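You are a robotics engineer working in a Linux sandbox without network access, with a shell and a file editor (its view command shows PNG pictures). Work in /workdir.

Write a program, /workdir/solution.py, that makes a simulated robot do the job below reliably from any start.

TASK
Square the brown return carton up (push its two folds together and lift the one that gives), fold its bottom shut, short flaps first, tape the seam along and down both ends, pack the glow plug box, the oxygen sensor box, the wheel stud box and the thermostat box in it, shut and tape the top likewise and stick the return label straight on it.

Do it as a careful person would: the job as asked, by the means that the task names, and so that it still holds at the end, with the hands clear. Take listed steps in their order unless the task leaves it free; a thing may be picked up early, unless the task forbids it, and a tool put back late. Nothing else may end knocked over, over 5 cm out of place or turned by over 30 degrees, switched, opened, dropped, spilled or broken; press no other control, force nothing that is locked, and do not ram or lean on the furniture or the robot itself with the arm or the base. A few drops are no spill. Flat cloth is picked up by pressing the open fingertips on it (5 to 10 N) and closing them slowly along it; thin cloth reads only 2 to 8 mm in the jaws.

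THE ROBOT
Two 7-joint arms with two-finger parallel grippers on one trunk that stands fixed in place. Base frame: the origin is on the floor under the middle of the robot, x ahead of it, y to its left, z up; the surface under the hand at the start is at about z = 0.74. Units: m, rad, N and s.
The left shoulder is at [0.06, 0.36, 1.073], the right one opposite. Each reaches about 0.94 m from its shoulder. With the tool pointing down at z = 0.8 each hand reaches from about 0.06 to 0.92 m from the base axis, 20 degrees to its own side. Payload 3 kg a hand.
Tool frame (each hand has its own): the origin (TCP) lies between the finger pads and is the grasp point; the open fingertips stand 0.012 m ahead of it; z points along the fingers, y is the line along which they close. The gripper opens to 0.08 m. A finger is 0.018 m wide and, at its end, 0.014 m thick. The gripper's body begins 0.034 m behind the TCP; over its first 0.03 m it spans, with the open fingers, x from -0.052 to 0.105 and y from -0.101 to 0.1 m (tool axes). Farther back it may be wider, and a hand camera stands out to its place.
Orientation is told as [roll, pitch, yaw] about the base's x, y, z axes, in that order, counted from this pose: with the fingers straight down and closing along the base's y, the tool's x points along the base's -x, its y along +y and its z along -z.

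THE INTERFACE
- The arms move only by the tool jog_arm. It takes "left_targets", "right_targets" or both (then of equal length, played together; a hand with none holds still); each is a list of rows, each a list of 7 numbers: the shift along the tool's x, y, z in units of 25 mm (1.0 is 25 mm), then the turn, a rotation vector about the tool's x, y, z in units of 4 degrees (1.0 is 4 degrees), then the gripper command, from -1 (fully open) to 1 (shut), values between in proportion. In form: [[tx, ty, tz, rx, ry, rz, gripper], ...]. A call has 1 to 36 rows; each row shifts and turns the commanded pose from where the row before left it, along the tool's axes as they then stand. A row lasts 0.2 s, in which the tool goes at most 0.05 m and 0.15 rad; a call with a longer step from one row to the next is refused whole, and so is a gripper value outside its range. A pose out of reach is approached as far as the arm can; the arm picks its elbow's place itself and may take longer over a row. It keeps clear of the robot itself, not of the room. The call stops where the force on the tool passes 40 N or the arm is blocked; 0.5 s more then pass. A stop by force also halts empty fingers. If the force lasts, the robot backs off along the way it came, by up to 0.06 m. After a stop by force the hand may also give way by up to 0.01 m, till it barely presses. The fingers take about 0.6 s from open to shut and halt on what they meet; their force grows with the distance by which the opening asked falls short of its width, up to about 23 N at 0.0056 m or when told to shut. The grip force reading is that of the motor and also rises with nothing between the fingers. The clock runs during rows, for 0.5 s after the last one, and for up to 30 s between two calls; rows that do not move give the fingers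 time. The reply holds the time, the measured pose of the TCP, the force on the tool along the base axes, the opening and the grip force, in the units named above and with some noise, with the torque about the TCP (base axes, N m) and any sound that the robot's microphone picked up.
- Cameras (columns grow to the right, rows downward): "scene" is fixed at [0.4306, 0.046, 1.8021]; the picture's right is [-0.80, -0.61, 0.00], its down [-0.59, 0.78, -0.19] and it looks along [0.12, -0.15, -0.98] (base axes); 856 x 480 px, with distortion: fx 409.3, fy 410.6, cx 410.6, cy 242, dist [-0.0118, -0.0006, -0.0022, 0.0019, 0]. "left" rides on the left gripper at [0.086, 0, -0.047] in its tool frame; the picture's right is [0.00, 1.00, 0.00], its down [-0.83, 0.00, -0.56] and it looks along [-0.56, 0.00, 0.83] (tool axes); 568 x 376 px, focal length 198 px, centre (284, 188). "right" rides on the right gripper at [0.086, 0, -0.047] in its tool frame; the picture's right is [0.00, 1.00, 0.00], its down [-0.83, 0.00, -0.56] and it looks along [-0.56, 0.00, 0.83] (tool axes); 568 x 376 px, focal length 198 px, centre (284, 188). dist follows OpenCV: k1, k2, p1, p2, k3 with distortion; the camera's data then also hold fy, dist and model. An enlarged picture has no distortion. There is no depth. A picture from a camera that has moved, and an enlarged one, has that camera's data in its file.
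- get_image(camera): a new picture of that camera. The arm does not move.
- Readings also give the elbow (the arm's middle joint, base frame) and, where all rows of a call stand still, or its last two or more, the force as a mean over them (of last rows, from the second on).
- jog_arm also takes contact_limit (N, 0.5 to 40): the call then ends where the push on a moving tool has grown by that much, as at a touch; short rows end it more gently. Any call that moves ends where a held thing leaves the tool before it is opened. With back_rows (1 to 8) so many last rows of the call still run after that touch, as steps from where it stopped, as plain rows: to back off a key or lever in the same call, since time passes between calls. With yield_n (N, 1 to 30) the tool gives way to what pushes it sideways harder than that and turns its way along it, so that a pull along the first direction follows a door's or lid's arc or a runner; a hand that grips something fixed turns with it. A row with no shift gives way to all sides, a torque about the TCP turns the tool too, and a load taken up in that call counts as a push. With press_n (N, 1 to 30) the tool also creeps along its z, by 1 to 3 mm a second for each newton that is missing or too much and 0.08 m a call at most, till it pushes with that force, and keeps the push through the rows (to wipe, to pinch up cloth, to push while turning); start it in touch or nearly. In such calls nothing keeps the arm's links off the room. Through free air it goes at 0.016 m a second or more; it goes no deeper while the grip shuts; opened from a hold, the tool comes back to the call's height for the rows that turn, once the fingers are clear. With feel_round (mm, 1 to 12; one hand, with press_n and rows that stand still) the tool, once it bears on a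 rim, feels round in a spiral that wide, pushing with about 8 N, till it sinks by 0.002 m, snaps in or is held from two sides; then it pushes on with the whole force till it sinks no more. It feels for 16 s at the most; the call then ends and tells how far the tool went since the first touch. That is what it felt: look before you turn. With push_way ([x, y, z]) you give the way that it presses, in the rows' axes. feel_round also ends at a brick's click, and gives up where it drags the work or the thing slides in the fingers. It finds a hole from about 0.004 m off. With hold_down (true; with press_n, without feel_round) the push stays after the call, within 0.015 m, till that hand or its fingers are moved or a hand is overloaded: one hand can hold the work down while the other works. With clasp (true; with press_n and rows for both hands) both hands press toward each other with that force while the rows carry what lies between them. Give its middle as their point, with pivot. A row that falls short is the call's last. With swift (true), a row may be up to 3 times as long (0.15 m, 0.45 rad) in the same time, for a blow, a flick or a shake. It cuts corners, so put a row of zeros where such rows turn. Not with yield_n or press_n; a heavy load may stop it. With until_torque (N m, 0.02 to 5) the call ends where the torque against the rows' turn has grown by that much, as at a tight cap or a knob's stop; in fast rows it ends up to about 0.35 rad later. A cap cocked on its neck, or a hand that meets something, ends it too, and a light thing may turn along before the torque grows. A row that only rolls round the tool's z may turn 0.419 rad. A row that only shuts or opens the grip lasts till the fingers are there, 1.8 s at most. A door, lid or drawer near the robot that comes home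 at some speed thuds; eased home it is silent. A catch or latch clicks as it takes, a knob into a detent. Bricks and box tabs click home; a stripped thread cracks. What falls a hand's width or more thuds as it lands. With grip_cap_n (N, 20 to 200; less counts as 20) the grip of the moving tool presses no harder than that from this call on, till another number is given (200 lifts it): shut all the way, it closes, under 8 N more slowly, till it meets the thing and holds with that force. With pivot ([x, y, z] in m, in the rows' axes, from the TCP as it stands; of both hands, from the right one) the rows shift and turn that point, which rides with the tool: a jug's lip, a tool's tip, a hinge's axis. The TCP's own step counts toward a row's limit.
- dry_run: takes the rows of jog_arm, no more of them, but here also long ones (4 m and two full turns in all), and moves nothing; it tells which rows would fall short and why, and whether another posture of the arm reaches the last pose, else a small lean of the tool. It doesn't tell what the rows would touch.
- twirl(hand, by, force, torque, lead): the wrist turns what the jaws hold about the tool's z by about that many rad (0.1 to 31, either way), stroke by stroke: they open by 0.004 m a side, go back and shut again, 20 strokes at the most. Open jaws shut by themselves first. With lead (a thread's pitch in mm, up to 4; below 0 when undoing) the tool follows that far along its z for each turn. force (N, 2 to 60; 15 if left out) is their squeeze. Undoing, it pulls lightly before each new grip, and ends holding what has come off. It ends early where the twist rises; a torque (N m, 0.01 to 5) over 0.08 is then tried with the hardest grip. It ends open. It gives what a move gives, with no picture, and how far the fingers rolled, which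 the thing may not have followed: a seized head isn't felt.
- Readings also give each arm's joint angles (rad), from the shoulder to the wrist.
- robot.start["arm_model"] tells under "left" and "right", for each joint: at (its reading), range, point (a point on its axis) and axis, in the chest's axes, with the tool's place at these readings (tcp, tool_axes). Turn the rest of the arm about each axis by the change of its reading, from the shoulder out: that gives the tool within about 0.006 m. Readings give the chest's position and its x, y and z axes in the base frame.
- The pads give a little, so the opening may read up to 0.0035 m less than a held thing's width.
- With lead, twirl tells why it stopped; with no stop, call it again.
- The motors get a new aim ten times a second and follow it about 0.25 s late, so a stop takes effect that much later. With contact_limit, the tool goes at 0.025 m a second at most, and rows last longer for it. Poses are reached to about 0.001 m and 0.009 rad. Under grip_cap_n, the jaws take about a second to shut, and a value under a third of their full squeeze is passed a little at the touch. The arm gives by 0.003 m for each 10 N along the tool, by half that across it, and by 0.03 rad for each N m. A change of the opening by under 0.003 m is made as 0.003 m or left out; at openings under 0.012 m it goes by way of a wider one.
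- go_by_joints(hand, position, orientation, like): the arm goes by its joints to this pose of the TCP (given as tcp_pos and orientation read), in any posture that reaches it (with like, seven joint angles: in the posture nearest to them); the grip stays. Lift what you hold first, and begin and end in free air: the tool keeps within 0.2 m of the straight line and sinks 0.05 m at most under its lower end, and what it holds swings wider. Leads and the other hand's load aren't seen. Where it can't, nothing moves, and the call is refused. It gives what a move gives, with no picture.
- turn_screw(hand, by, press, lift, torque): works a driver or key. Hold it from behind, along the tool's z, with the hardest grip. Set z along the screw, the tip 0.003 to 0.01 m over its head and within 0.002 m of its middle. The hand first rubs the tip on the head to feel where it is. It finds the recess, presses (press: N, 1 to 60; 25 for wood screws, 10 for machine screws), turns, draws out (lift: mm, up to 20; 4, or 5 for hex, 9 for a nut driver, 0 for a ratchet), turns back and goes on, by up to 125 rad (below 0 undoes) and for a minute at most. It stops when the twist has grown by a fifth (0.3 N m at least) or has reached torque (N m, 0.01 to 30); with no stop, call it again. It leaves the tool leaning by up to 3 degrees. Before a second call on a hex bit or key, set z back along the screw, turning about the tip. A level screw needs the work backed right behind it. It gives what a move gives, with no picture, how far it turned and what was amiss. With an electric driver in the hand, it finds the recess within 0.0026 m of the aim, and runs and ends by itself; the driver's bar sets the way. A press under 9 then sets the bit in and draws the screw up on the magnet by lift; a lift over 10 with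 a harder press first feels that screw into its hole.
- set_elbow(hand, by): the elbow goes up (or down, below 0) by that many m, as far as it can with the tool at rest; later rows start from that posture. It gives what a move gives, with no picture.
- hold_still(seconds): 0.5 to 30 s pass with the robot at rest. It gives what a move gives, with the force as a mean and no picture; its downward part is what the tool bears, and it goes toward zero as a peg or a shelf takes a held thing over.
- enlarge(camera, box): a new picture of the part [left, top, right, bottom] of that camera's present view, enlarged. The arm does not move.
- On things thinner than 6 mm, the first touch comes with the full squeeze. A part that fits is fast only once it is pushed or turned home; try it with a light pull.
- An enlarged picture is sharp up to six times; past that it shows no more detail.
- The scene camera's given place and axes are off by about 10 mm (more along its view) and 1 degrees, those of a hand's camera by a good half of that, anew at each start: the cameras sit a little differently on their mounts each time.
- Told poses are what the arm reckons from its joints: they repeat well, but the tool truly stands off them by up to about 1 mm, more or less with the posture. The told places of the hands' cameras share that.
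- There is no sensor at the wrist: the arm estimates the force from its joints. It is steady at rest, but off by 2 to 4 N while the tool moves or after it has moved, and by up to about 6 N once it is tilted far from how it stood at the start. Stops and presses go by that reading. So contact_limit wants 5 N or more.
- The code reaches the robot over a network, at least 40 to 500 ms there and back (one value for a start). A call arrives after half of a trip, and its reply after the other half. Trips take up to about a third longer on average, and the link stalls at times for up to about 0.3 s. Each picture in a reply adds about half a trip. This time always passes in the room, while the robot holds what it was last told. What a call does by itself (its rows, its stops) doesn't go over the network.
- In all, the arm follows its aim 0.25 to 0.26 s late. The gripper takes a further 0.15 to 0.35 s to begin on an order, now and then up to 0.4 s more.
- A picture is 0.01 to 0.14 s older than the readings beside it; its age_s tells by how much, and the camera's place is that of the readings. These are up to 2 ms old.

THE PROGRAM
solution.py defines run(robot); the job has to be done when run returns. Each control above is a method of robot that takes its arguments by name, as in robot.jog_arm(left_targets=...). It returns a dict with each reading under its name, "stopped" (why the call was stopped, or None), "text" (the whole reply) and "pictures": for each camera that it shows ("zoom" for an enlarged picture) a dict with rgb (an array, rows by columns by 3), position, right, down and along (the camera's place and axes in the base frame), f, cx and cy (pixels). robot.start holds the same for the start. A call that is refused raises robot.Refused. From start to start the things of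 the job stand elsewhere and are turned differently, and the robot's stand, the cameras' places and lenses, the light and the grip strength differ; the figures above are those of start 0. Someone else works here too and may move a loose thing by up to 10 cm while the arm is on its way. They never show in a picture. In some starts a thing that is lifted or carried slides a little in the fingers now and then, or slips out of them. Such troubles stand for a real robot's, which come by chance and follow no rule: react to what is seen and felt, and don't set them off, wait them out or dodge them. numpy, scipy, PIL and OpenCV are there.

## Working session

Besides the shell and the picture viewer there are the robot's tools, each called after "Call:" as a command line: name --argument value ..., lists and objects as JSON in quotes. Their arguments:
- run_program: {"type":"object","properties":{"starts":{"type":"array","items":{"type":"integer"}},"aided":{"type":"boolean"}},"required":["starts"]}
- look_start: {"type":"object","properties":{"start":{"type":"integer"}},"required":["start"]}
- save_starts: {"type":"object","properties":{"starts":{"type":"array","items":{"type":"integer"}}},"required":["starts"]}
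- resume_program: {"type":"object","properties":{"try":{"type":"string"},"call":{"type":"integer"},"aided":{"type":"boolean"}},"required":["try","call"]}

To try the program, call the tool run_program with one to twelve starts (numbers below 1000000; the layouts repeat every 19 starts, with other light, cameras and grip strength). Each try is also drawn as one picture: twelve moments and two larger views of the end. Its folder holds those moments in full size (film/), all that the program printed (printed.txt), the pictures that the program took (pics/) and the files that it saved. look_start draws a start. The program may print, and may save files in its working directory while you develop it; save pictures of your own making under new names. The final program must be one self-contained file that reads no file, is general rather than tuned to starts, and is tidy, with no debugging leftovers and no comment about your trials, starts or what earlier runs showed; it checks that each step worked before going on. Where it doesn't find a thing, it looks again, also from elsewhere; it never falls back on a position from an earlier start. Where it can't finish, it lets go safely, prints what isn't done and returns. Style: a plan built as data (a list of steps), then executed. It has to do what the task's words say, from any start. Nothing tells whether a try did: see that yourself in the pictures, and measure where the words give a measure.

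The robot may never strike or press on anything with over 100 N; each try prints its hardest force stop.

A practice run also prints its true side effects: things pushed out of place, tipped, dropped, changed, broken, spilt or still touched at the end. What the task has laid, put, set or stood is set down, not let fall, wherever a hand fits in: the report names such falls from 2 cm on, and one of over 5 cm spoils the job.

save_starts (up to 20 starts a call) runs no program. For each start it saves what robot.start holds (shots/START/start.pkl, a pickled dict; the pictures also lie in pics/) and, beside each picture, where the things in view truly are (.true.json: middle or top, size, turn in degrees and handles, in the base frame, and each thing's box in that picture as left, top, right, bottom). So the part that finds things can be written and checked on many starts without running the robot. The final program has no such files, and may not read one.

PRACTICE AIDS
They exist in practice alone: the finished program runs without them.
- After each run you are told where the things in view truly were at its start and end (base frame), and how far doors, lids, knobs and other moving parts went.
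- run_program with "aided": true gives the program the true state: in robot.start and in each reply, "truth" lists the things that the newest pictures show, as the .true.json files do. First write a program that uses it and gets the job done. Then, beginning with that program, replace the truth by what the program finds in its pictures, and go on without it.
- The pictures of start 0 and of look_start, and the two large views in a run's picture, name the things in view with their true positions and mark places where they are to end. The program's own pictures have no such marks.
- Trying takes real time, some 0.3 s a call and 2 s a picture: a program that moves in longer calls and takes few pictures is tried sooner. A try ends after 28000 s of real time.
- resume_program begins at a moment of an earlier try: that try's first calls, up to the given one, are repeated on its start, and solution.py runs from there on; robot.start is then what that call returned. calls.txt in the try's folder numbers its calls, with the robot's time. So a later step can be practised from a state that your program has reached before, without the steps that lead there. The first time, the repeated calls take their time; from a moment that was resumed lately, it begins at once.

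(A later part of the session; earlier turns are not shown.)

```bash
cd /workdir/src && cat c_3carton.py
```

```text
# ---------------------------------------------------------------- shaping the carton

def both(make, values):
    return {hand: [make(hand, v) for v in values] for hand in SIDE}


def lift_hands(job, by, *hands):
    job.arms.move(**{hand: job.arms.aim[hand].raised(by) for hand in hands or SIDE})


def bear_down(job, force, most, *hands):
    """Lowers the hands till each presses with about that force; gives how far each went."""
    arms, sunk = job.arms, dict.fromkeys(hands, 0.0)
    free = {hand: arms.force(hand)[2] for hand in hands}
    while True:
        missing = {hand: force - arms.force(hand)[2] + free[hand] for hand in hands}
        steps = {hand: min(0.003, lack / 3500) for hand, lack in missing.items() if lack > 2}
        if not steps:
            return sunk
        sunk = {hand: sunk[hand] + steps.get(hand, 0) for hand in hands}
        if max(sunk.values()) > most:
            raise Trouble('there is nothing firm under the fingers')
        arms.move(**{hand: arms.aim[hand].raised(-step) for hand, step in steps.items()})


def slide_blank(job):
    """Presses both hands on the flat carton and draws it to where it is to be squared up."""
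    arms, goal = job.arms, job.blank_goal
    for _ in range(3):
        blank = job.blank
        if np.linalg.norm(blank.o - goal.o) < 0.01 and abs(blank.yaw - goal.yaw) < 2.5:
            return
        lean = next((lean for lean in (0, 10, 20) if reach_room('left', sliding_pose(blank, 'left', 0, lean)) > 0.02), 30)
        arms.travel(0.18, **{hand: sliding_pose(blank, hand, 0.04, lean) for hand in SIDE})
        arms.move(**{hand: sliding_pose(blank, hand, 0.018, lean) for hand in SIDE}, step=0.008)
        sunk = bear_down(job, 12, 0.02, *SIDE)
        say(job, f'press {np.round(list(sunk.values()), 3)}')
        arms.move(**both(lambda hand, k: sliding_pose(blank.toward(goal, k), hand, 0.018 - sunk[hand], lean), (0.25, 0.5, 0.75, 1)),
                  step=0.012, swing=0.04)
        lift_hands(job, 0.06)
        locate_blank(job)
    raise Trouble('the flat carton does not follow the hands')


def square_up(job):
    """Pushes the two folds together, lifts the right one, and bends the tube past square so that it stays open."""
    slide_blank(job)
    arms, blank = job.arms, job.blank
    job.carton = blank.shifted(0, -SHIFT - 0.01)
    left, right = squaring_poses(blank, 2, -0.008)
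    arms.travel(0.16, left=left.raised(0.04), right=right.raised(0.04))
    arms.move(left, right.at_height(0.014), step=0.01, contact_limit=10)
    arms.move(*map(list, zip(*(squaring_poses(blank, *stage) for stage in PUSHING))), step=0.004)
    for stage in LIFTING:
        if not arms.move(*squaring_poses(blank, *stage), step=0.006, must=False):
            arms.move(*squaring_poses(blank, *stage), step=0.003)
        log(np.int32(np.round([*arms.force('left')[1:], *arms.force('right')[1:]])), end='')
    for press in (-0.03, -0.008, -0.004, -0.001, 0.002, 0.005):
        arms.move(right=hook_pose(blank, 95, press), step=0.004)
        if arms.force('right')[2] > 8:
            break
    say(job, f'hook{press}')
    away = arms.aim['left'].moved(blank.R @ [0, 0.05, 0.07])
    arms.move(left=[away, away.moved(blank.R @ [0, 0.17, 0.13])], step=0.025)
    arms.move(right=[hook_pose(blank, angle, press) for angle in (105, 115, 125, 132)], step=0.012)
    say(job, 'over', ['right'])
    arms.wait(6)
    arms.move(right=[hook_pose(blank, angle, press - 0.003) for angle in (125, 115, 105, 95)] + [hook_pose(blank, 85, -0.012)], step=0.015)
    arms.move(right=arms.aim['right'].moved(blank.R @ [0, -0.06, 0.03]))


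def quarter_roll(job, grips, below, ahead, goal, drawn_by):
    """Rolls the held carton a quarter turn over its far edge, which is drawn to its place by that angle."""
    edges = job.carton.shifted(ahead, 0), goal.shifted(-below, 0)

    def at(hand, angle, lift):
        frame = edges[0].toward(edges[1], min(1, angle / drawn_by)).shifted(below * sin(angle) - ahead * cos(angle), 0)
        return rolled_pose(frame, below * cos(angle) + ahead * sin(angle) + lift, angle, grips[hand])

    job.arms.move(**{hand: [at(hand, angle, 0.004) for angle in range(0, 91, 10)] for hand in grips}, step=0.012, swing=0.07)
    job.carton = goal
    job.arms.move(**{hand: at(hand, 90, -0.001) for hand in grips}, step=0.003)
    say(job, 'down', list(grips))


def stand_up(job, ahead):
    """Takes the lying carton by a near short flap and stands it on the station with that end up."""
    arms = job.arms

    def at(gap, back):
        return rolled_pose(job.carton, WIDTH, 0, pinch_pose(gap, back))

    arms.travel(0.27, left=Pose(at(0.05, 0.06).at_height(0.25).p, job.carton.R @ upright(180, 45), 0.05))
    arms.move(left=[at(0.05, 0.04).raised(0.06), at(0.05, 0.035)])
    arms.move(left=at(0.05, 0.0), step=0.012)
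    arms.move(left=at(0.0, 0.0), grip_cap_n=FIRM)
    say(job, 'pinch', ['left'])
    if not 0.0015 < arms.gap('left') < 0.007:
        raise Trouble('the flap is not between the fingers')
    goal = job.station.shifted(-0.008, 0, -3) if job.state == 'tube' else job.station
    quarter_roll(job, {'left': pinch_pose(0.0)}, WIDTH, ahead, goal, 50)
    for back in (0.0, 0.06):
        arms.move(left=rolled_pose(job.carton, ahead, 90, pinch_pose(0.04, back)), step=0.02)
    arms.straighten('left')


def lay_down(job):
    """Clasps the end walls of the standing carton and lays it down with its open end toward the robot."""
    arms = job.arms

    def at(hand, off, lift=0.0):
        return rolled_pose(job.carton, MIDDLE_TO_FLAP_END + lift, 0, clasp_pose(hand, off))

    arms.straighten(*SIDE)
    arms.travel(0.26, **{hand: at(hand, 0.04, 0.06) for hand in SIDE})
    arms.move(**both(at, (0.02,)))
    arms.move(**both(at, (0.002, -0.005)), step=0.005)
    say(job, 'clasp')
    if (arms.force('left') - arms.force('right')) @ job.carton.R[:, 1] < 6:
        raise Trouble('the carton is not between the hands')
    quarter_roll(job, {hand: clasp_pose(hand, -0.005) for hand in SIDE}, MIDDLE_TO_FLAP_END, WIDTH, job.lying_place, 90)
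    arms.move(**both(lambda hand, off: rolled_pose(job.carton, WIDTH, 90, clasp_pose(hand, off)), (0.003, 0.012)), step=0.005)
    arms.move(**{hand: rolled_pose(job.carton, WIDTH + 0.06, 90, clasp_pose(hand, 0.05)) for hand in SIDE})
    arms.straighten(*SIDE)


def true_up(job, end):
    """Turns the standing carton back onto the station, if need be, by closing in on both end walls."""
    arms, (ahead, aside, _) = job.arms, job.station.local(job.carton.o)
    if abs(job.carton.yaw - job.station.yaw) < 5 and abs(aside) < 0.015:
        return
    goal = job.station.shifted(ahead, 0)

    def at(frame, off, z=RIM[end] - 0.025):
        return {hand: seam_pose(frame, z, side * (LENGTH + 0.008 + off), 25 * side) for hand, side in SIDE.items()}

    arms.travel(RIM[end] + 0.12, **at(job.carton, 0.025, RIM[end] + 0.03))
    arms.move(**at(job.carton, 0.012), step=0.02)
    for off in (0.005, 0.0, 0.015):
        arms.move(**at(goal, off), step=0.005, swing=0.04)
    leave_flaps(job, at(goal, 0.015))
    job.carton = goal
    see_carton(job, job.state)


def way_under(pose):
    """The way in along the fingers to a pose at a flap."""
    return [pose.moved(pose.R[:, 2] * -0.06), pose]


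def come_to_flaps(job, rim, poses):
    job.arms.travel(rim + 0.15, **{hand: way_under(pose)[0] for hand, pose in poses.items()})
    job.arms.move(**poses, step=0.025)


def leave_flaps(job, poses):
    job.arms.move(**{hand: within_reach(hand, pose.moved(job.carton.R @ [0, 0.06 * SIDE[hand], 0.09])) for hand, pose in poses.items()})


def fold_short_flaps(job, end, start, depth, seconds):
    """Bends both short flaps in, so far and so long that they spring back only a little."""
    arms, rim = job.arms, RIM[end]

    def at(hand, angle):
        return folding_pose(job.carton, hand, 'short', rim, angle)

    come_to_flaps(job, rim, {hand: at(hand, start) for hand in SIDE})
    arms.move(**both(at, np.linspace(start, depth, 13)), step=0.01)
    say(job, 'short')
    arms.wait(seconds)
    arms.move(**both(at, (depth - 15, 90, 70, 50)), step=0.01)
    leave_flaps(job, {hand: at(hand, 50) for hand in SIDE})


def fold_long_bottom_flaps(job):
    true_up(job, 'bottom')
    arms, rim = job.arms, RIM['bottom']

    def at(hand, angle):
        return folding_pose(job.carton, hand, 'long', rim, angle)

    come_to_flaps(job, rim, {hand: at(hand, -25) for hand in SIDE})
    arms.move(**both(at, (-10, 5, 20, 40, 60, 75, 90)), step=0.01)
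    say(job, 'long')
    arms.wait(8)
    arms.move(**both(at, (70, 45, 35)), step=0.012)
    leave_flaps(job, {hand: at(hand, 35) for hand in SIDE})


def fold_long_top_flaps(job):
    """The left hand keeps the short flaps down till the far long flap lies on them, then it folds the near one."""
    true_up(job, 'top')
    arms, carton, rim = job.arms, job.carton, RIM['top']

    def at(hand, *angles):
        return [folding_pose(carton, hand, 'long', rim, angle, {'left': 0.015, 'right': 0.04}[hand]) for angle in angles]

    near, far = at('left', -64)[0], at('right', -54)[0]
    arms.travel(0.25, left=keeper_pose(carton, 0.24), right=within_reach('right', far.moved(carton.R @ [0, -0.14, 0.1])))
    arms.move(left=keeper_pose(carton, 0.17), step=0.02)
    arms.move(left=keeper_pose(carton, rim - 0.004), step=0.008)
    arms.move(right=way_under(far), step=0.02)
    arms.move(right=at('right', *range(-45, 76, 10)), step=0.01)
    say(job, 'far80')
    arms.move(left=[keeper_pose(carton.shifted(x, y), z) for x, y, z in ((-0.016, 0, 0.135), (-0.02, 0, 0.158), (-0.05, 0.02, 0.185), (-0.06, 0.12, 0.22))], step=0.02)
    arms.move(right=at('right', 90) + [at('right', 90)[0].raised(-0.01)], step=0.006)
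    arms.travel(0.22, left=near.moved(carton.R @ [-0.025, 0.14, 0.03]))
    arms.move(left=[near.moved(carton.R @ [-0.01, 0.04, 0]), near], step=0.02)
    arms.move(left=at('left', *range(-50, 101, 10)), step=0.01)
    say(job, 'near')
    arms.wait(6)
    arms.move(**{hand: at(hand, 70, 45, 25) for hand in SIDE}, step=0.012)
    leave_flaps(job, {hand: at(hand, 25)[0] for hand in SIDE})


def splay_flaps(job):
    """Bends the top flaps outward, to give the hand room for packing."""
    arms = job.arms
    for kind, far in SPLAY.items():
        def at(hand, angle):
            return splay_pose(job.carton, hand, kind, max(angle, -far[hand]))

        arms.travel(0.25, **{hand: at(hand, 15).raised(0.06) for hand in SIDE})
        arms.move(**both(at, (15,)), step=0.02)
        arms.move(**both(at, (0, -15, -30, -45, -60, -78, -100)), step=0.01)
        say(job, 'splay')
        arms.wait(2)
        arms.move(**both(at, (-55, -35, -20)), step=0.012)
        leave_flaps(job, {hand: at(hand, -20) for hand in SIDE})
```

```bash
cd /workdir/src && cat c_4things.py c_9plan.py z_dev.py t0.py t1.py
```

```text
# ---------------------------------------------------------------- taking things and setting them down


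def grip(job, hand, grasp, widths, force=GENTLE):
    """Comes down on a thing from just above, grips it and lifts it a little."""
    arms = job.arms
    arms.move(**{hand: grasp}, step=0.012, contact_limit=10)
    keep(job, hand, 'grasp')
    arms.move(**{hand: grasp.opened(0.0)}, grip_cap_n=force)
    say(job, 'grip', [hand])
    if not any(-0.004 < arms.gap(hand) - width < 0.003 for width in widths):
        raise Trouble('the fingers did not get a proper hold')
    job.taken_from.setdefault(hand, grasp)
    arms.move(**{hand: grasp.opened(0.0).raised(0.03)}, step=0.01)


def set_down(job, hand, pose, height):
    arms = job.arms
    arms.travel(height, **{hand: pose.opened(0.0).raised(0.025)}, step=0.03)
    arms.move(**{hand: pose.opened(0.0)}, step=0.005, contact_limit=9, must=False)
    say(job, 'set down', [hand])
    arms.move(**{hand: arms.aim[hand].opened(pose.gap)})
    del job.taken_from[hand]
    lift_hands(job, 0.1, hand)


def hover_over_box(job, name, others, *styles):
    """Brings the left hand over a box and makes sure that it is still there; gives the grasp for it."""
    for _ in range(4):
        box = job.boxes[name]
        grasp, room = best_grasp(box, job.things(name) + others, *styles)
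        if room < 0:
            raise Trouble(f'there is no room to take the {name}')
        job.arms.travel(0.25, left=grasp.raised(0.07).opened(OPEN))
        seen = find_box(look(job, 'left'), name, box.frame.o)
        check(job, name, seen, 'hover room %.0f' % (room * 1000))
        if seen and agree(seen.frame, box.frame, 90):
            job.arms.move(left=grasp.raised(0.03), step=0.02)
            return grasp
        if seen:
            job.boxes[name] = seen
        else:
            locate_box(job, name)
    raise Trouble(f'the {name} is not where it seems to be')


def make_room(job):
    """Sets aside the boxes that are in the way of the work or too close to be taken."""
    notice_changes(job)
    sweep = whole_sweep(job)
    for _ in range(8):
        name = next_to_move(job, sweep)
        if name is None:
            return
        grasp = hover_over_box(job, name, [] if job.state == 'flat' else open_carton(job.carton), *ANY_GRASP)
        there, pose = free_spot(job, name, grasp, sweep)
        grip(job, 'left', grasp, there.size[:2])
        set_down(job, 'left', pose, there.size[2] + 0.1)
        job.boxes[name] = there
        locate_box(job, name)
    raise Trouble('the boxes are still in the way')


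def pack(job, name):
    """Sets a box down in its berth. The long ones go in at the ends, with the hand rolled to clear the rim."""
    arms, berth = job.arms, BERTHS[name]
    locate_box(job, name)
    grasp = hover_over_box(job, name, open_carton(job.carton), berth[:2])
    size = job.boxes[name].size
    grip(job, 'left', grasp, size[:2])
    width = arms.gap('left')
    down = FLOOR * (2 if berth.roll else 1) + size[2] * cos(berth.roll) + width / 2 * sin(abs(berth.roll)) + 0.0015

    def at(z, share, gap=None):
        return inside_pose(job.carton, berth.x, berth.y * share, z, berth.pitch, berth.roll * share, gap)

    arms.travel(0.26, left=at(0.26, 0), step=0.03)
    keep(job, 'left', 'held')
    arms.move(left=[at(0.2, 0.3), at(down + 0.07, 1)], step=0.02)
    arms.move(left=at(down, 1), step=0.008, contact_limit=12, must=False)
    reached = arms.pose('left').p[2] - TABLE
    say(job, 'in %.0f' % ((reached - down) * 1000), ['left'])
    if reached > down + 0.012 and arms.gap('left') > width - 0.005:
        raise Trouble(f'something keeps the {name} from going in')
    for gap in (width + 0.008, width + 0.024) if berth.roll else (width + 0.009,):
        arms.move(left=at(reached, 1, gap))
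    del job.taken_from['left']
    arms.move(left=[at(down + 0.07, 1), at(0.24, 0)], step=0.02)
    arms.move(left=inside_pose(job.carton, -0.05, 0, 0.25, 25, gap=OPEN))
    seen = find_box(look(job, 'left'), name, job.carton.at(0, berth.y), FLOOR, 0.75)
    check(job, name, seen, 'packed')
    if seen is None:
        raise Trouble(f'the {name} does not show in the carton')
    job.packed[name] = seen
    del job.boxes[name]


# ---------------------------------------------------------------- the tape

def take_gun(job):
    arms = job.arms
    locate_gun(job)
    for _ in range(4):
        arms.travel(0.25, right=job.gun.pose([-0.01, -0.01, 0.17], upright(0, 20), OPEN))
        seen = find_gun(look(job, 'right'), job.gun.at(*HUB))
        check(job, 'tape gun', seen, 'hover')
        if seen and agree(seen, job.gun):
            grasp = job.gun.pose(HANDLE + UP * 0.029, GUN_GRASP, 0.056)
            arms.move(right=[grasp.raised(0.08), grasp.raised(0.035)])
            return grip(job, 'right', grasp, [0.023], FIRM)
        if seen:
            job.gun = seen
        else:
            locate_gun(job)
    raise Trouble('the tape gun is not where it seems to be')


def guide_gun(job, *way, step=0.008):
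    """Moves the roller through spots (y, z, tilt); tells whether tape was heard coming off."""
    job.arms.move(right=[gun_pose(job.carton, *spot) for spot in way], step=step, swing=0.07)
    return 'rip' in job.arms.heard


def tape_wall(job, side, start, end, tilt):
    """Presses the roller on an end wall till the tape takes, and rolls it from one height to another."""
    def roll_to(z, depth, step):
        return guide_gun(job, (side * (LENGTH + ROLLER_RADIUS - depth), z, tilt), step=step)

    roll_to(start, -0.012, 0.012)
    free = job.arms.force('right')
    for depth in np.arange(-0.005, 0.018, 0.0025):
        took = roll_to(start, depth, 0.004)
        if took or side * (job.arms.force('right') - free) @ job.carton.R[:, 1] > 6:
            break
    log('  wall d=%.1f F=%.1f' % (depth * 1000, side * (job.arms.force('right') - free) @ job.carton.R[:, 1]), took)
    took |= roll_to(start, depth + 0.002, 0.004)
    return [took, roll_to(end, depth + 0.003, 0.006)]


def tape_seam(job, rim, start, end):
    """Rolls along the seam in short stretches, keeping up the pressure."""
    arms = job.arms
    z = rim + ROLLER_RADIUS + 0.012
    guide_gun(job, (start, z, 10))
    free = arms.force('right')[2]
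    z -= bear_down(job, TAPE_FORCE, 0.03, 'right')['right']
    took = []
    for y in np.linspace(start, end, 4)[1:]:
        z -= np.clip((TAPE_FORCE - arms.force('right')[2] + free) / 3500, -0.002, 0.002)
        took.append(guide_gun(job, (y, z, 10), step=0.006))
        log('  seam z=%.1f F=%.1f' % ((z - rim - ROLLER_RADIUS) * 1000, arms.force('right')[2] - free), took[-1], end='')
    log()
    return took


def hold_carton(job, pose):
    job.arms.move(left=pose.raised(0.008), step=0.008)
    bear_down(job, 11, 0.025, 'left')
    say(job, 'hold', ['left'])


def tape(job, end):
    """Runs one strip up the right end wall, along the seam and down the left end wall, while the left hand holds the carton."""
    true_up(job, end)
    take_gun(job)
    arms, carton, rim = job.arms, job.carton, RIM[end]
    top, wall = rim + ROLLER_RADIUS, LENGTH + ROLLER_RADIUS
    arms.travel(0.33, right=READY['right'].opened(0.0), step=0.03)
    for angles in WAY_TO_TAPING:
        arms.take_posture('right', angles)
    keep(job, 'right', 'held')
    arms.travel(rim + 0.13, left=seam_pose(carton, rim + 0.08))
    arms.raise_elbow('left')
    hold_carton(job, seam_pose(carton, rim))
    guide_gun(job, (-0.20, 0.24, -30), (-wall - 0.03, rim + 0.02, -50), step=0.02)
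    took = tape_wall(job, -1, rim - 0.042, rim - 0.006, -50)
    guide_gun(job, (-wall - 0.004, rim + 0.002, -50), (-wall, top + 0.012, -25))
    took += tape_seam(job, rim, -0.116, -0.025)
    over = [seam_pose(carton, rim + z, y, 0) for y, z in ((0.50, 0.24), (0.16, 0.22), (0.02, 0.15), (0.02, 0.03))]
    arms.move(left=[seam_pose(carton, rim + 0.04), over[0]])
    took += tape_seam(job, rim, -0.025, 0.116)
    guide_gun(job, (0.120, top + 0.01, 10), (wall, top + 0.007, 40), (wall + 0.01, rim + 0.004, 70))
    arms.move(left=over[1])
    arms.raise_elbow('left')
    arms.move(left=over[2:])
    hold_carton(job, seam_pose(carton, rim, 0.02, 0))
    took += tape_wall(job, 1, rim - 0.008, rim - 0.043, 70)
    guide_gun(job, (wall + 0.015, rim - 0.043, 70))
    arms.move(left=over[::-1])
    park(job, 'left')
    guide_gun(job, (wall + 0.05, rim - 0.01, 70), (wall + 0.12, rim + 0.02, 70), step=0.012)
    log('  heard', arms.heard, np.int32(took))
    guide_gun(job, (wall + 0.06, rim + 0.07, 55), (0.08, 0.25, 10), step=0.03)
    put_gun_back(job)
    if not all(took):
        raise Trouble('the tape did not take all along')


def put_gun_back(job):
    set_down(job, 'right', job.taken_from['right'], 0.38)
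    job.arms.straighten('right')


# ---------------------------------------------------------------- the label

def take_label(job):
    arms = job.arms
    locate_label(job)
    label = job.label
    arms.travel(0.25, left=label_pose(label, -0.10, 0.2, 0.024))
    arms.move(left=label_pose(label, -0.07, 0.082, 0.024), step=0.02)
    arms.move(left=label_pose(label, -0.040, 0.075, 0.024), step=0.008)
    arms.move(left=[label_pose(label, -0.040, z, gap) for z, gap in ((0.076, 0.012), (0.078, 0.0), (0.080, 0.0), (0.082, 0.0), (0.082, 0.0))], grip_cap_n=FIRM)
    say(job, 'label', ['left'])
    arms.move(left=[label_pose(label, x, z, 0.0) for x, z in ((-0.05, 0.095), (-0.06, 0.13))], step=0.005)
    arms.move(left=label_pose(label, -0.06, 0.22, 0.0), step=0.012)


def dab(job, spot, x, y):
    """Presses a spot of the label down with the right hand's fingertips."""
    job.arms.move(right=[job.arms.aim['right'].at_height(LID + 0.04), dab_pose(spot, x, y, LID + 0.025), dab_pose(spot, x, y, LID + 0.005)], step=0.015)
    sunk = bear_down(job, 8, 0.016, 'right')
    say(job, 'dab %.1f' % (sunk['right'] * 1000))


def stick_label(job):
    """Lays the label's free end on the near flap, pins it, lets go of the other end and presses all of it down."""
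    take_label(job)
    snap(job, 'l1', job.label.at(-0.03, 0, 0.15), 0.3, show=('label',))
    arms, spot = job.arms, job.carton.shifted(-0.043, 0.018, -90)
    arms.travel(0.25, left=label_pose(spot, -0.004, LID + 0.11, 0.0), step=0.025)
    snap(job, 'l2', spot.at(0, 0, 0.15), 0.3, show=('label',))
    mark(job)
    arms.move(left=label_pose(spot, -0.004, LID + 0.075, 0.0), step=0.01)
    snap(job, 'l3', cam='left', show=('label',))
    arms.move(left=[label_pose(spot, x, LID + z, 0.0) for x, z in ((-0.023, 0.05), (-0.035, 0.025))], step=0.004)
    snap(job, 'l4', cam='left', show=('label',))
    arms.travel(0.25, right=dab_pose(spot, 0.1, 0, LID + 0.06))
    dab(job, spot, 0.042, 0)
    snap(job, 'l5', cam='left', show=('label',))
    arms.move(left=label_pose(spot, -0.031, LID + 0.03, 0.014))
    snap(job, 'l6', cam='left', show=('label',))
    arms.move(left=label_pose(spot, -0.085, LID + 0.03, 0.014), step=0.004)
    say(job, 'off')
    snap(job, 'l7', cam='left', show=('label',))
    park(job, 'left')
    for x, y in ((0.01, 0), (-0.02, 0), (-0.045, 0.02), (-0.045, -0.02), (0.045, -0.02), (0.045, 0.02)):
        dab(job, spot, x, y)
    park(job)
    snap(job, 'l8', spot.at(0, 0, 0.1), 0.3, show=('label',))


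# ---------------------------------------------------------------- the plan

Step = namedtuple('Step', 'name action arguments result')
PLAN = [
    Step('check the cameras', calibrate, (), None),
    Step('find the things', survey, (), None),
    Step('choose where to work', lay_out_work, (), None),
    Step('square the carton up', square_up, (), 'tube'),
    Step('stand it bottom up', stand_up, (MIDDLE_TO_FLAP_END,), 'bottom open'),
    Step('fold the short bottom flaps', fold_short_flaps, ('bottom', -25, 150, 10), 'bottom half shut'),
    Step('fold the long bottom flaps', fold_long_bottom_flaps, (), 'bottom folded'),
    Step('tape the bottom', tape, ('bottom',), 'bottom taped'),
    Step('lay the carton on its side', lay_down, (), 'on its side'),
    Step('stand it on its bottom', stand_up, (MIDDLE_TO_SHUT,), 'top open'),
    Step('open the top wide', splay_flaps, (), 'top wide open'),
    *(Step('pack the ' + name, pack, (name,), 'top wide open') for name in BOXES),
    Step('fold the short top flaps', fold_short_flaps, ('top', -58, 108, 1), 'top half shut'),
    Step('fold the long top flaps', fold_long_top_flaps, (), 'top folded'),
    Step('tape the top', tape, ('top',), 'top taped'),
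    Step('stick the label on', stick_label, (), 'top taped'),
]


def let_go(job):
    """Backs the hands out of the work, puts back what they still hold and parks them."""
    arms = job.arms
    arms.resync()
    for hand in SIDE:
        start = arms.aim[hand]
        if hand in job.taken_from and arms.holds(hand):
            arms.move(**{hand: start.at_height(max(start.p[2] - TABLE, CARRYING[hand]))}, step=0.02, must=False)
            set_down(job, hand, job.taken_from[hand], CARRYING[hand])
        elif start.p[2] < TABLE + 0.32:
            start = start.opened(0.03 if arms.holds(hand) else None)
            back = start.moved(start.R[:, 2] * -0.05)
            arms.move(**{hand: start}, must=False)
            arms.move(**{hand: [back, back.at_height(0.33)]}, step=0.02, must=False)
        arms.straighten(hand)
        park(job, hand)
    job.taken_from.pop('left', None)


def carry_out(job, step, again):
    if again:
        let_go(job)
        if job.carton:
            see_carton(job, job.state)
    if step.result:
        make_room(job)
    step.action(job, *step.arguments)
    if step.result:
        see_carton(job, step.result)


def attempt(job, step):
    for tries in range(4):
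        try:
            carry_out(job, step, tries > 0)
            return True
        except (Trouble, job.robot.Refused) as trouble:
            print(f'{step.name}: {trouble}')
            log('TROUBLE', trouble)
            snap(job, f'trouble{job.robot.n}', (job.carton or Frame((0.6, -0.1), 0)).at(0, 0, 0.1), 0.7, show=('carton', 'box', 'gun'))
    return False


def run(robot):
    job = Job(robot)
    for number, step in enumerate(PLAN):
        if not attempt(job, step):
            print('Not done: ' + '; '.join(step.name for step in PLAN[number:]))
            try:
                let_go(job)
            except (Trouble, robot.Refused) as trouble:
                print(f'The hands are not parked: {trouble}')
            return
    print('The carton is packed, taped and labelled.')


# ---------------------------------------------------------------- DEV
import pickle, traceback
ARM_MODEL = {'left': {'axis': [[0.0, 0.0, -1.0], [0.2298, 0.9732, 0.0], [0.0344, -0.0081, -0.9994], [0.309, 0.9511, 0.0029], [-0.8424, 0.2722, 0.4651], [0.3071, 0.9517, -0.0007], [0.0015, 0.0003, 1.0]], 'point': [[0.06, 0.36, 0.0], [0.06, 0.36, 0.0], [0.0491, 0.3626, 0.3158], [0.1275, 0.3371, 0.3187], [0.4874, 0.2205, 0.2132], [0.4874, 0.2205, 0.2132], [0.571, 0.1934, 0.106]], 'at': [0.23178, -0.03543, 0.08238, 2.08986, 0.00419, 1.08839, 0.31398], 'tcp': [0.5709, 0.1934, 0.006], 'tool_axes': [[-1.0, -0.0018, 0.0015], [-0.0018, 1.0, -0.0003], [-0.0015, -0.0003, -1.0]]}, 'right': {'axis': [[0.0, 0.0, 1.0], [-0.0637, 0.998, 0.0], [-0.1539, -0.0098, 0.988], [-0.1337, 0.991, -0.011], [0.8572, 0.1101, -0.5032], [-0.1268, 0.9919, 0.001], [-0.0025, 0.0007, -1.0]], 'point': [[0.06, -0.36, 0.0], [0.06, -0.36, 0.0], [0.0114, -0.3631, 0.3122], [0.0921, -0.3521, 0.3249], [0.4623, -0.3035, 0.203], [0.4623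, -0.3035, 0.203], [0.5493, -0.2922, 0.0958]], 'at': [0.0637, -0.15481, 0.07121, 2.25252, 0.01379, 1.04598, 0.12689], 'tcp': [0.5491, -0.2922, -0.0042], 'tool_axes': [[-1.0, -0.0002, 0.0025], [-0.0002, 1.0, 0.0007], [-0.0025, 0.0007, -1.0]]}}
KEEP = True
def log(*a, **k):
    with open('log.txt', 'a') as f: print(*a, file=f, **k)
class Spy:
    """Counts calls, logs moves."""
    def __init__(s, robot): s._r = robot; s.n = 0; s.Refused = robot.Refused; s.start = dict(robot.start); s.start.setdefault('arm_model', ARM_MODEL); s.truth = {}; s.k = 0; s.read = {}; s.tag = ''; s.note(robot.start)
    def note(s, o):
        for t in o.get('truth') or []:
            n = t['name'].replace('brown return ', ''); old = s.truth.get(n); s.truth[n] = t
            if old and 'centre' in t and (n == 'carton' and not s.tag.startswith(('square', 'stand', 'lay')) or 'carton' not in n) and not any(0.001 < r.get(h+'_finger_gap', 0) and r[h+'_gripper_force'] > 8 for h in SIDE for r in (o, s.read)) and 'label' not in s.tag and np.linalg.norm(np.subtract(t['centre'], old['centre'])) > 0.012 and not ('box' in n and t['centre'][1] < -0.06):
                log(f'#{s.n}   MOVED', n, np.int32(np.subtract(t['centre'], old['centre'])*1000), round(t['yaw']-old['yaw']))
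    def __getattr__(s, name):
        def call(**kw):
            try: o = getattr(s._r, name)(**kw)
            except s.Refused as e: log('   REFUSED', name, str(e)[:200]); raise
            s.n += 1; s.note(o); s.last = o
            if 'left_tcp_pos' in o: s.read = o
            if name in ('get_image', 'enlarge') and KEEP:
                d = {k: v for k, v in {**s.read, **o}.items() if k != 'pictures'}; (p,) = o['pictures'].values(); d['pic'] = dict(p, rgb=cv2.imencode('.png', p['rgb'])[1]); d['kw'] = kw; d['all'] = dict(s.truth); d['tag'] = s.tag
                pickle.dump(d, open(f'p{s.n:04d}.pkl', 'wb'))
            extra = [l for l in o['text'].split('\n') if l and not l.startswith(('t:', 'left_', 'right_', 'chest', 'stops so', 'left joints allow', 'right joints allow', 'every row', 'heard: rip'))]
            if extra and name not in ('get_image', 'enlarge', 'set_elbow'): log(f'#{s.n}   !{name}', ' | '.join(x.split('; the commanded')[0].replace('the force on the tool', 'F').replace('(the readings are from after the stop)', '') for x in extra)[:200])
            return o
        return call
def say(job, tag, hands=('left', 'right')):
    A = job.arms; s = f'#{job.robot.n} t={A.now["t"]:.0f} {tag}'
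    for h in hands:
        e = (A.pose(h).p-A.aim[h].p)*1000
        s += f' | {h[0]} e={np.round(e).astype(int).tolist()} F={np.round(A.force(h)).astype(int).tolist()} g={A.gap(h)*1000:.1f}' + (f'/{A.now[h+"_gripper_force"]:.0f}' if 0.001 < A.gap(h) < 0.07 else '')
    log(s.replace(', ', ','), '@@', *[np.round(A.now[h+'_joint angles'], 1).tolist() for h in hands])
def snap(job, name=None, at=None, size=0.5, cam='scene', show=('carton',)):
    R = job.robot
    o = R.get_image(camera=cam); p = o['pictures'][cam]; T = o.get('truth') or []
    if at is not None and name:
        d = at-p['position']; z = d@p['along']; u, v = p['cx']+p['f']*(d@p['right'])/z, p['cy']+p['f']*(d@p['down'])/z; half = p['f']*size/2/z; H, W = p['rgb'].shape[:2]
        p = R.enlarge(camera=cam, box=[int(x) for x in (max(0, u-half*W/H), max(0, v-half), min(W, u+half*W/H), min(H, v+half))])['pictures']['zoom']
    if name: cv2.imwrite(name+'.png', p['rgb'][:, :, ::-1] if cam == 'scene' else p['rgb'][::-1, ::-1, ::-1])
    s = []
    for t in T:
        n = t['name']
        if not any(w in n for w in show) or 'feeder' in n or ('inside' in n and 'inside' not in show): continue
        if 'now' in t:
            if abs(t['now']) > 2.5 and not n.endswith(('back wall', 'right wall')): s.append(''.join(w[0] for w in n.split()[3:])+'=%.0f' % t['now'])
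        else:
            c = np.array(t.get('centre') or t['top']); c = job.carton.local(c) if getattr(job, 'carton', None) else c
            if c[1] < 0.2 or 'box' not in n or 'all' in show: s.append(f"{n.replace('brown return ', '').replace('carton in', 'in').split()[0]}={np.round(c*1000).astype(int).tolist()}/{t['yaw']:.0f}/{t.get('tilt', '')}")
    log(f'#{R.n}   S', name or '', ' '.join(sorted(s)).replace(', ', ','))
def keep(job, hand, tag):
    R = job.robot; t = R.tag; R.tag = tag; R.get_image(camera=hand); R.tag = t; p = job.arms.pose(hand)
    for n, t in R.truth.items():
        if n in BOXES or 'gun' in n:
            d = (np.array(t['centre'])-p.p) @ p.R*1000
            if np.linalg.norm(d) < 70:
                if tag == 'grasp': R.rel = d
                elif np.abs(d-R.rel).max() > 4: log(f'#{R.n}   SLID', n, np.round(d-R.rel), 'tilt', t.get('tilt'))
def mark(job): log('RESUME', job.robot.n, 't=%.1f' % job.arms.now['t']); pickle.dump({k: plain(v) for k, v in vars(job).items() if k not in ('robot', 'arms', 'overview')}, open(f'job{job.robot.n}.pkl', 'wb'))
def plain(v):
    if isinstance(v, Frame): return f'Frame({v.o[:2].tolist()}, {float(v.yaw)})'
    if isinstance(v, Block): return f'Block({plain(v.frame)}, {v.size.tolist()}, {v.lean})'
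    if isinstance(v, Pose): return f'Pose({v.p.tolist()}, np.array({v.R.tolist()}), {v.gap})'
    if isinstance(v, np.ndarray): return f'np.array({v.tolist()})'
    if isinstance(v, dict): return '{' + ', '.join(f'{k!r}: {plain(x)}' for k, x in v.items()) + '}'
    return repr(v)
def check(job, name, found, note):
    t = job.robot.truth.get({'tape gun': 'red tape gun', 'flat carton': 'carton'}.get(name, name)); f = getattr(found, 'frame', found)
    s = f'#{job.robot.n}   see {name} {note or ""}'
    if f is None: return log(s, 'NONE')
    if note == 'packed': s += f' at {np.round(job.carton.local(f.o)[:2]*1000)} {wrap(f.yaw-job.carton.yaw, 180):.0f}'
    if name in BOXES and tuple(found.size) != BOXES[name]: s += ' FACE'
    if t:
        e = (f.o[:2]-t['centre'][:2])*1000; dy = wrap(f.yaw-t['yaw'], 90)
        if note == 'packed': s += f" z={(t['centre'][2]-TABLE)*1000:.0f} tilt={t.get('tilt', '')}"
        if np.abs(e).max() > 3 or abs(dy) > 3 or note == 'packed' or 'FACE' in s: log(s, 'err', np.round(e), round(dy))
    elif note == 'packed' or 'FACE' in s: log(s)
def check_carton(job, state, carton, share, skew, angles):
    T = job.robot.truth; s = f'#{job.robot.n}   {state}: {np.round(job.station.local(carton.o)[:2]*1000)} {carton.yaw-job.station.yaw:.0f} fit {share:.3f} skew {skew*1000:.0f} {np.round(angles)}'
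    t = T.get('carton inside')
    if t:
        s += f" err {np.round((carton.o[:2]-(t.get('centre') or t['top'])[:2])*1000)} {wrap(carton.yaw-t['yaw'], 90):.1f} | "
        s += ' '.join(''.join(w[0] for w in n.split()[1:])+'=%.0f' % t['now'] for n, t in sorted(T.items()) if 'now' in t and abs(t['now']) > 2.5 and not n.endswith(('back wall', 'right wall')) and not ('top' in state and 'bottom' in n))
    log(s)
STATE = None
def run(robot):
    job = Job(Spy(robot))
    if STATE:
        for k, v in STATE.items(): setattr(job, k, eval(v))
        job.overview = look(job, 'scene')
    try: script(job)
    except Exception: log(traceback.format_exc()[-500:]); snap(job, 'fail', (job.carton or Frame((0.6, -0.1), 0)).at(0, 0, 0.1), 0.7, show=('carton', 'box', 'gun'))
    log('END', job.robot.n, 't=%.0f' % job.arms.now['t'])
def steps(job, first=0, last=99):
    for k, step in list(enumerate(PLAN))[first:last]:
        log('==', k, step.name, end=' '); mark(job); job.robot.tag = step.name
        if not attempt(job, step): let_go(job); raise Trouble('GAVE UP')
def script(job): steps(job)
def script(job):
    global LID
    steps(job, 0, 8); LID = 0.1895; job.robot.tag='label'; mark(job); stick_label(job)
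```

```bash
cd /workdir && cat off/lib.py && cat dev/LL && cat off/h3.py | head -50; nproc; free -g
```

```text
import sys, glob, numpy as np
src=''.join(open(f).read()+'\n' for f in ['/workdir/src/a_core.py']+sorted(glob.glob('/workdir/src/b_*.py'))+sorted(glob.glob('/workdir/src/c_*.py')))
log=say=check=check_carton=mark=snap=lambda *a,**k: None
exec(compile(src,'src','exec'))
sys.path.insert(0,'/workdir/dev')
import aik
np.set_printoptions(precision=2,suppress=True,linewidth=200)
def options(hand,pose,n=36):
    Q,m=aik.solve(hand,pose.p,pose.R,n); k=(Q[:,1]>=0)&(Q[:,9]>0.95); return np.c_[Q[k][:,:10],m[k]]
def best(hand,poses):
    return aik.best_path(hand,[(p.p,p.R) for p in poses])
MIR=np.diag([1.,-1,1])
def asright(hand,pose): return (pose.p,pose.R) if hand=='right' else (MIR@pose.p,MIR@pose.R@MIR)
def options(hand,pose,n=36):
    Q,m=aik.solve('right',*asright(hand,pose),n); k=(Q[:,1]>=0)&(Q[:,9]>0.95); return np.c_[Q[k][:,:10],m[k]]
def best(hand,poses): return aik.best_path('right',[asright(hand,p) for p in poses])
def top(hand,pose):
    o=options(hand,pose,120)
    if not len(o): return None
    return o[np.argmax(np.minimum(o[:,-1],0.5)*0.3+o[:,9])]
import pickle
_M=pickle.load(open('/workdir/shots/0/start.pkl','rb'))['arm_model']
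def fk(hand,q,pts=False):
    m=_M[hand]; R=np.eye(3); t=np.zeros(3); P=[]
    for a,p,at,qq in zip(m['axis'],m['point'],m['at'],q):
        a=R@a; p=R@p+t; P.append(p+[0,0,1.073]); Q=turn(a/np.linalg.norm(a)*(qq-at)); R=Q@R; t=Q@(t-p)+p
    po=Pose(R@m['tcp']+t+[0,0,1.073],R@Rotation.from_matrix(np.array(m['tool_axes']).T).as_matrix())
    return (po,np.array(P)) if pts else po
def load(f):
    d=pickle.load(open(f,'rb')); d['pic']['rgb']=cv2.imdecode(d['pic']['rgb'],1); return d
def pics(run): return [load(f) for f in sorted(glob.glob(f'/workdir/runs/{run}*/p0*.pkl'))]
def mont(ims,cols,w,h=None,name='a'):
    h=h or w; out=[]
    for im in ims:
        if im.ndim==2: im=np.dstack([im]*3)
        s=min(w/im.shape[1],h/im.shape[0]); r=cv2.resize(im,(int(im.shape[1]*s),int(im.shape[0]*s)),interpolation=cv2.INTER_AREA); t=np.zeros((h,w,3),'u1'); t[:r.shape[0],:r.shape[1]]=r; out.append(t)
    while len(out)%cols: out.append(out[0]*0)
    cv2.imwrite(f'/workdir/view/{name}.png',np.vstack([np.hstack(out[i:i+cols]) for i in range(0,len(out),cols)])[:,:,::-1])
def tcp(d,hand): return Pose(d[hand+'_tcp_pos'],Rotation.from_euler('xyz',d[hand+'_orientation']).as_matrix()@DOWN)
def views(run):
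    C=pickle.load(open(glob.glob(f'/workdir/runs/{run}*/cal.pkl')[0],'rb')); P=pics(run)
    for d in P: d['view']=View(d['pic'],C[d['kw']['camera']])
    return P
class J: pass
def jobat(run,n):
    fs=sorted((int(f.split('job')[-1][:-4]),f) for f in glob.glob(f'/workdir/runs/{run}/job*.pkl')); f=[f for k,f in fs if k<=n][-1]
    j=Job.__new__(Job)
    for k,v in pickle.load(open(f,'rb')).items(): setattr(j,k,eval(v))
    return j
def viewat(run,n):
    d=load(f'/workdir/runs/{run}/p{n:04d}.pkl'); j=jobat(run,n); return View(d['pic'],j.corrections[d['kw']['camera']]),j,d
def outline(view,parts,col=(0,255,0),im=None):
    im=view.rgb.copy() if im is None else im
    for p in parts: cv2.polylines(im,[cv2.convexHull(np.int32(view.pixels(p)*16))],True,col,1,cv2.LINE_AA,4)
    return im
#!/bin/bash
# logs of the newest batch: LL [tail lines] [start]
n=$(ls runs | tail -1 | cut -c1-3); 
for d in /workdir/runs/${n}_start${2:-*}; do echo "##### $(basename $d)"; sed 's/ @@.*//; s/RESUME/@/' $d/log.txt | grep -vE "^ +(File|\^|~)|^    [a-z]" | tail -${1:-200} | cut -c1-220; done
exec(open('off/lib.py').read())
CAL=pickle.load(open('off/cal087.pkl','rb'))
for r in sorted(glob.glob('runs/087*')):
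    P=pics(r[5:]); s=r[-3:]
    V={(d['kw']['camera'],d['tag']):View(d['pic'],*CAL[r[5:],d['kw']['camera']]) for d in P if d['tag'][:1]=='v'}
    for h in SIDE:
        for k in ('v0','v2'): fr,e=find_table(V[h,k],SIDE[h]); s+=' %.3f/%.2f'%(fr,e)
    T=P[-1]['all']; t=T.get('leaflet')
    for k in (('right','v1'),('right','v0')):
        p=find_poster(V[k],fr); s+=' P-' if p is None else ' P%s w%.2f %.0f'%(np.int32((p.frame.o-t['centre'])[:2]*1000) if t else '',p.size[1],wrap(p.frame.yaw-(t['yaw'] if t else 0),90))
    t=T['carton']; c=np.array(t['centre'])
    for k in (('right','v0'),('right','v1'),('right','v3'),('left','v1')):
        f=find_blank(V[k],c-[0,0.085,0]); s+=' b'+('-' if f is None else '(%.0f,%.0f)'%tuple((f.o-c)[:2]*1000))
    print(s)
2
               total        used        free      shared  buff/cache   available
Mem:               3           0           3           0           0           3
Swap:              0           0           0
```

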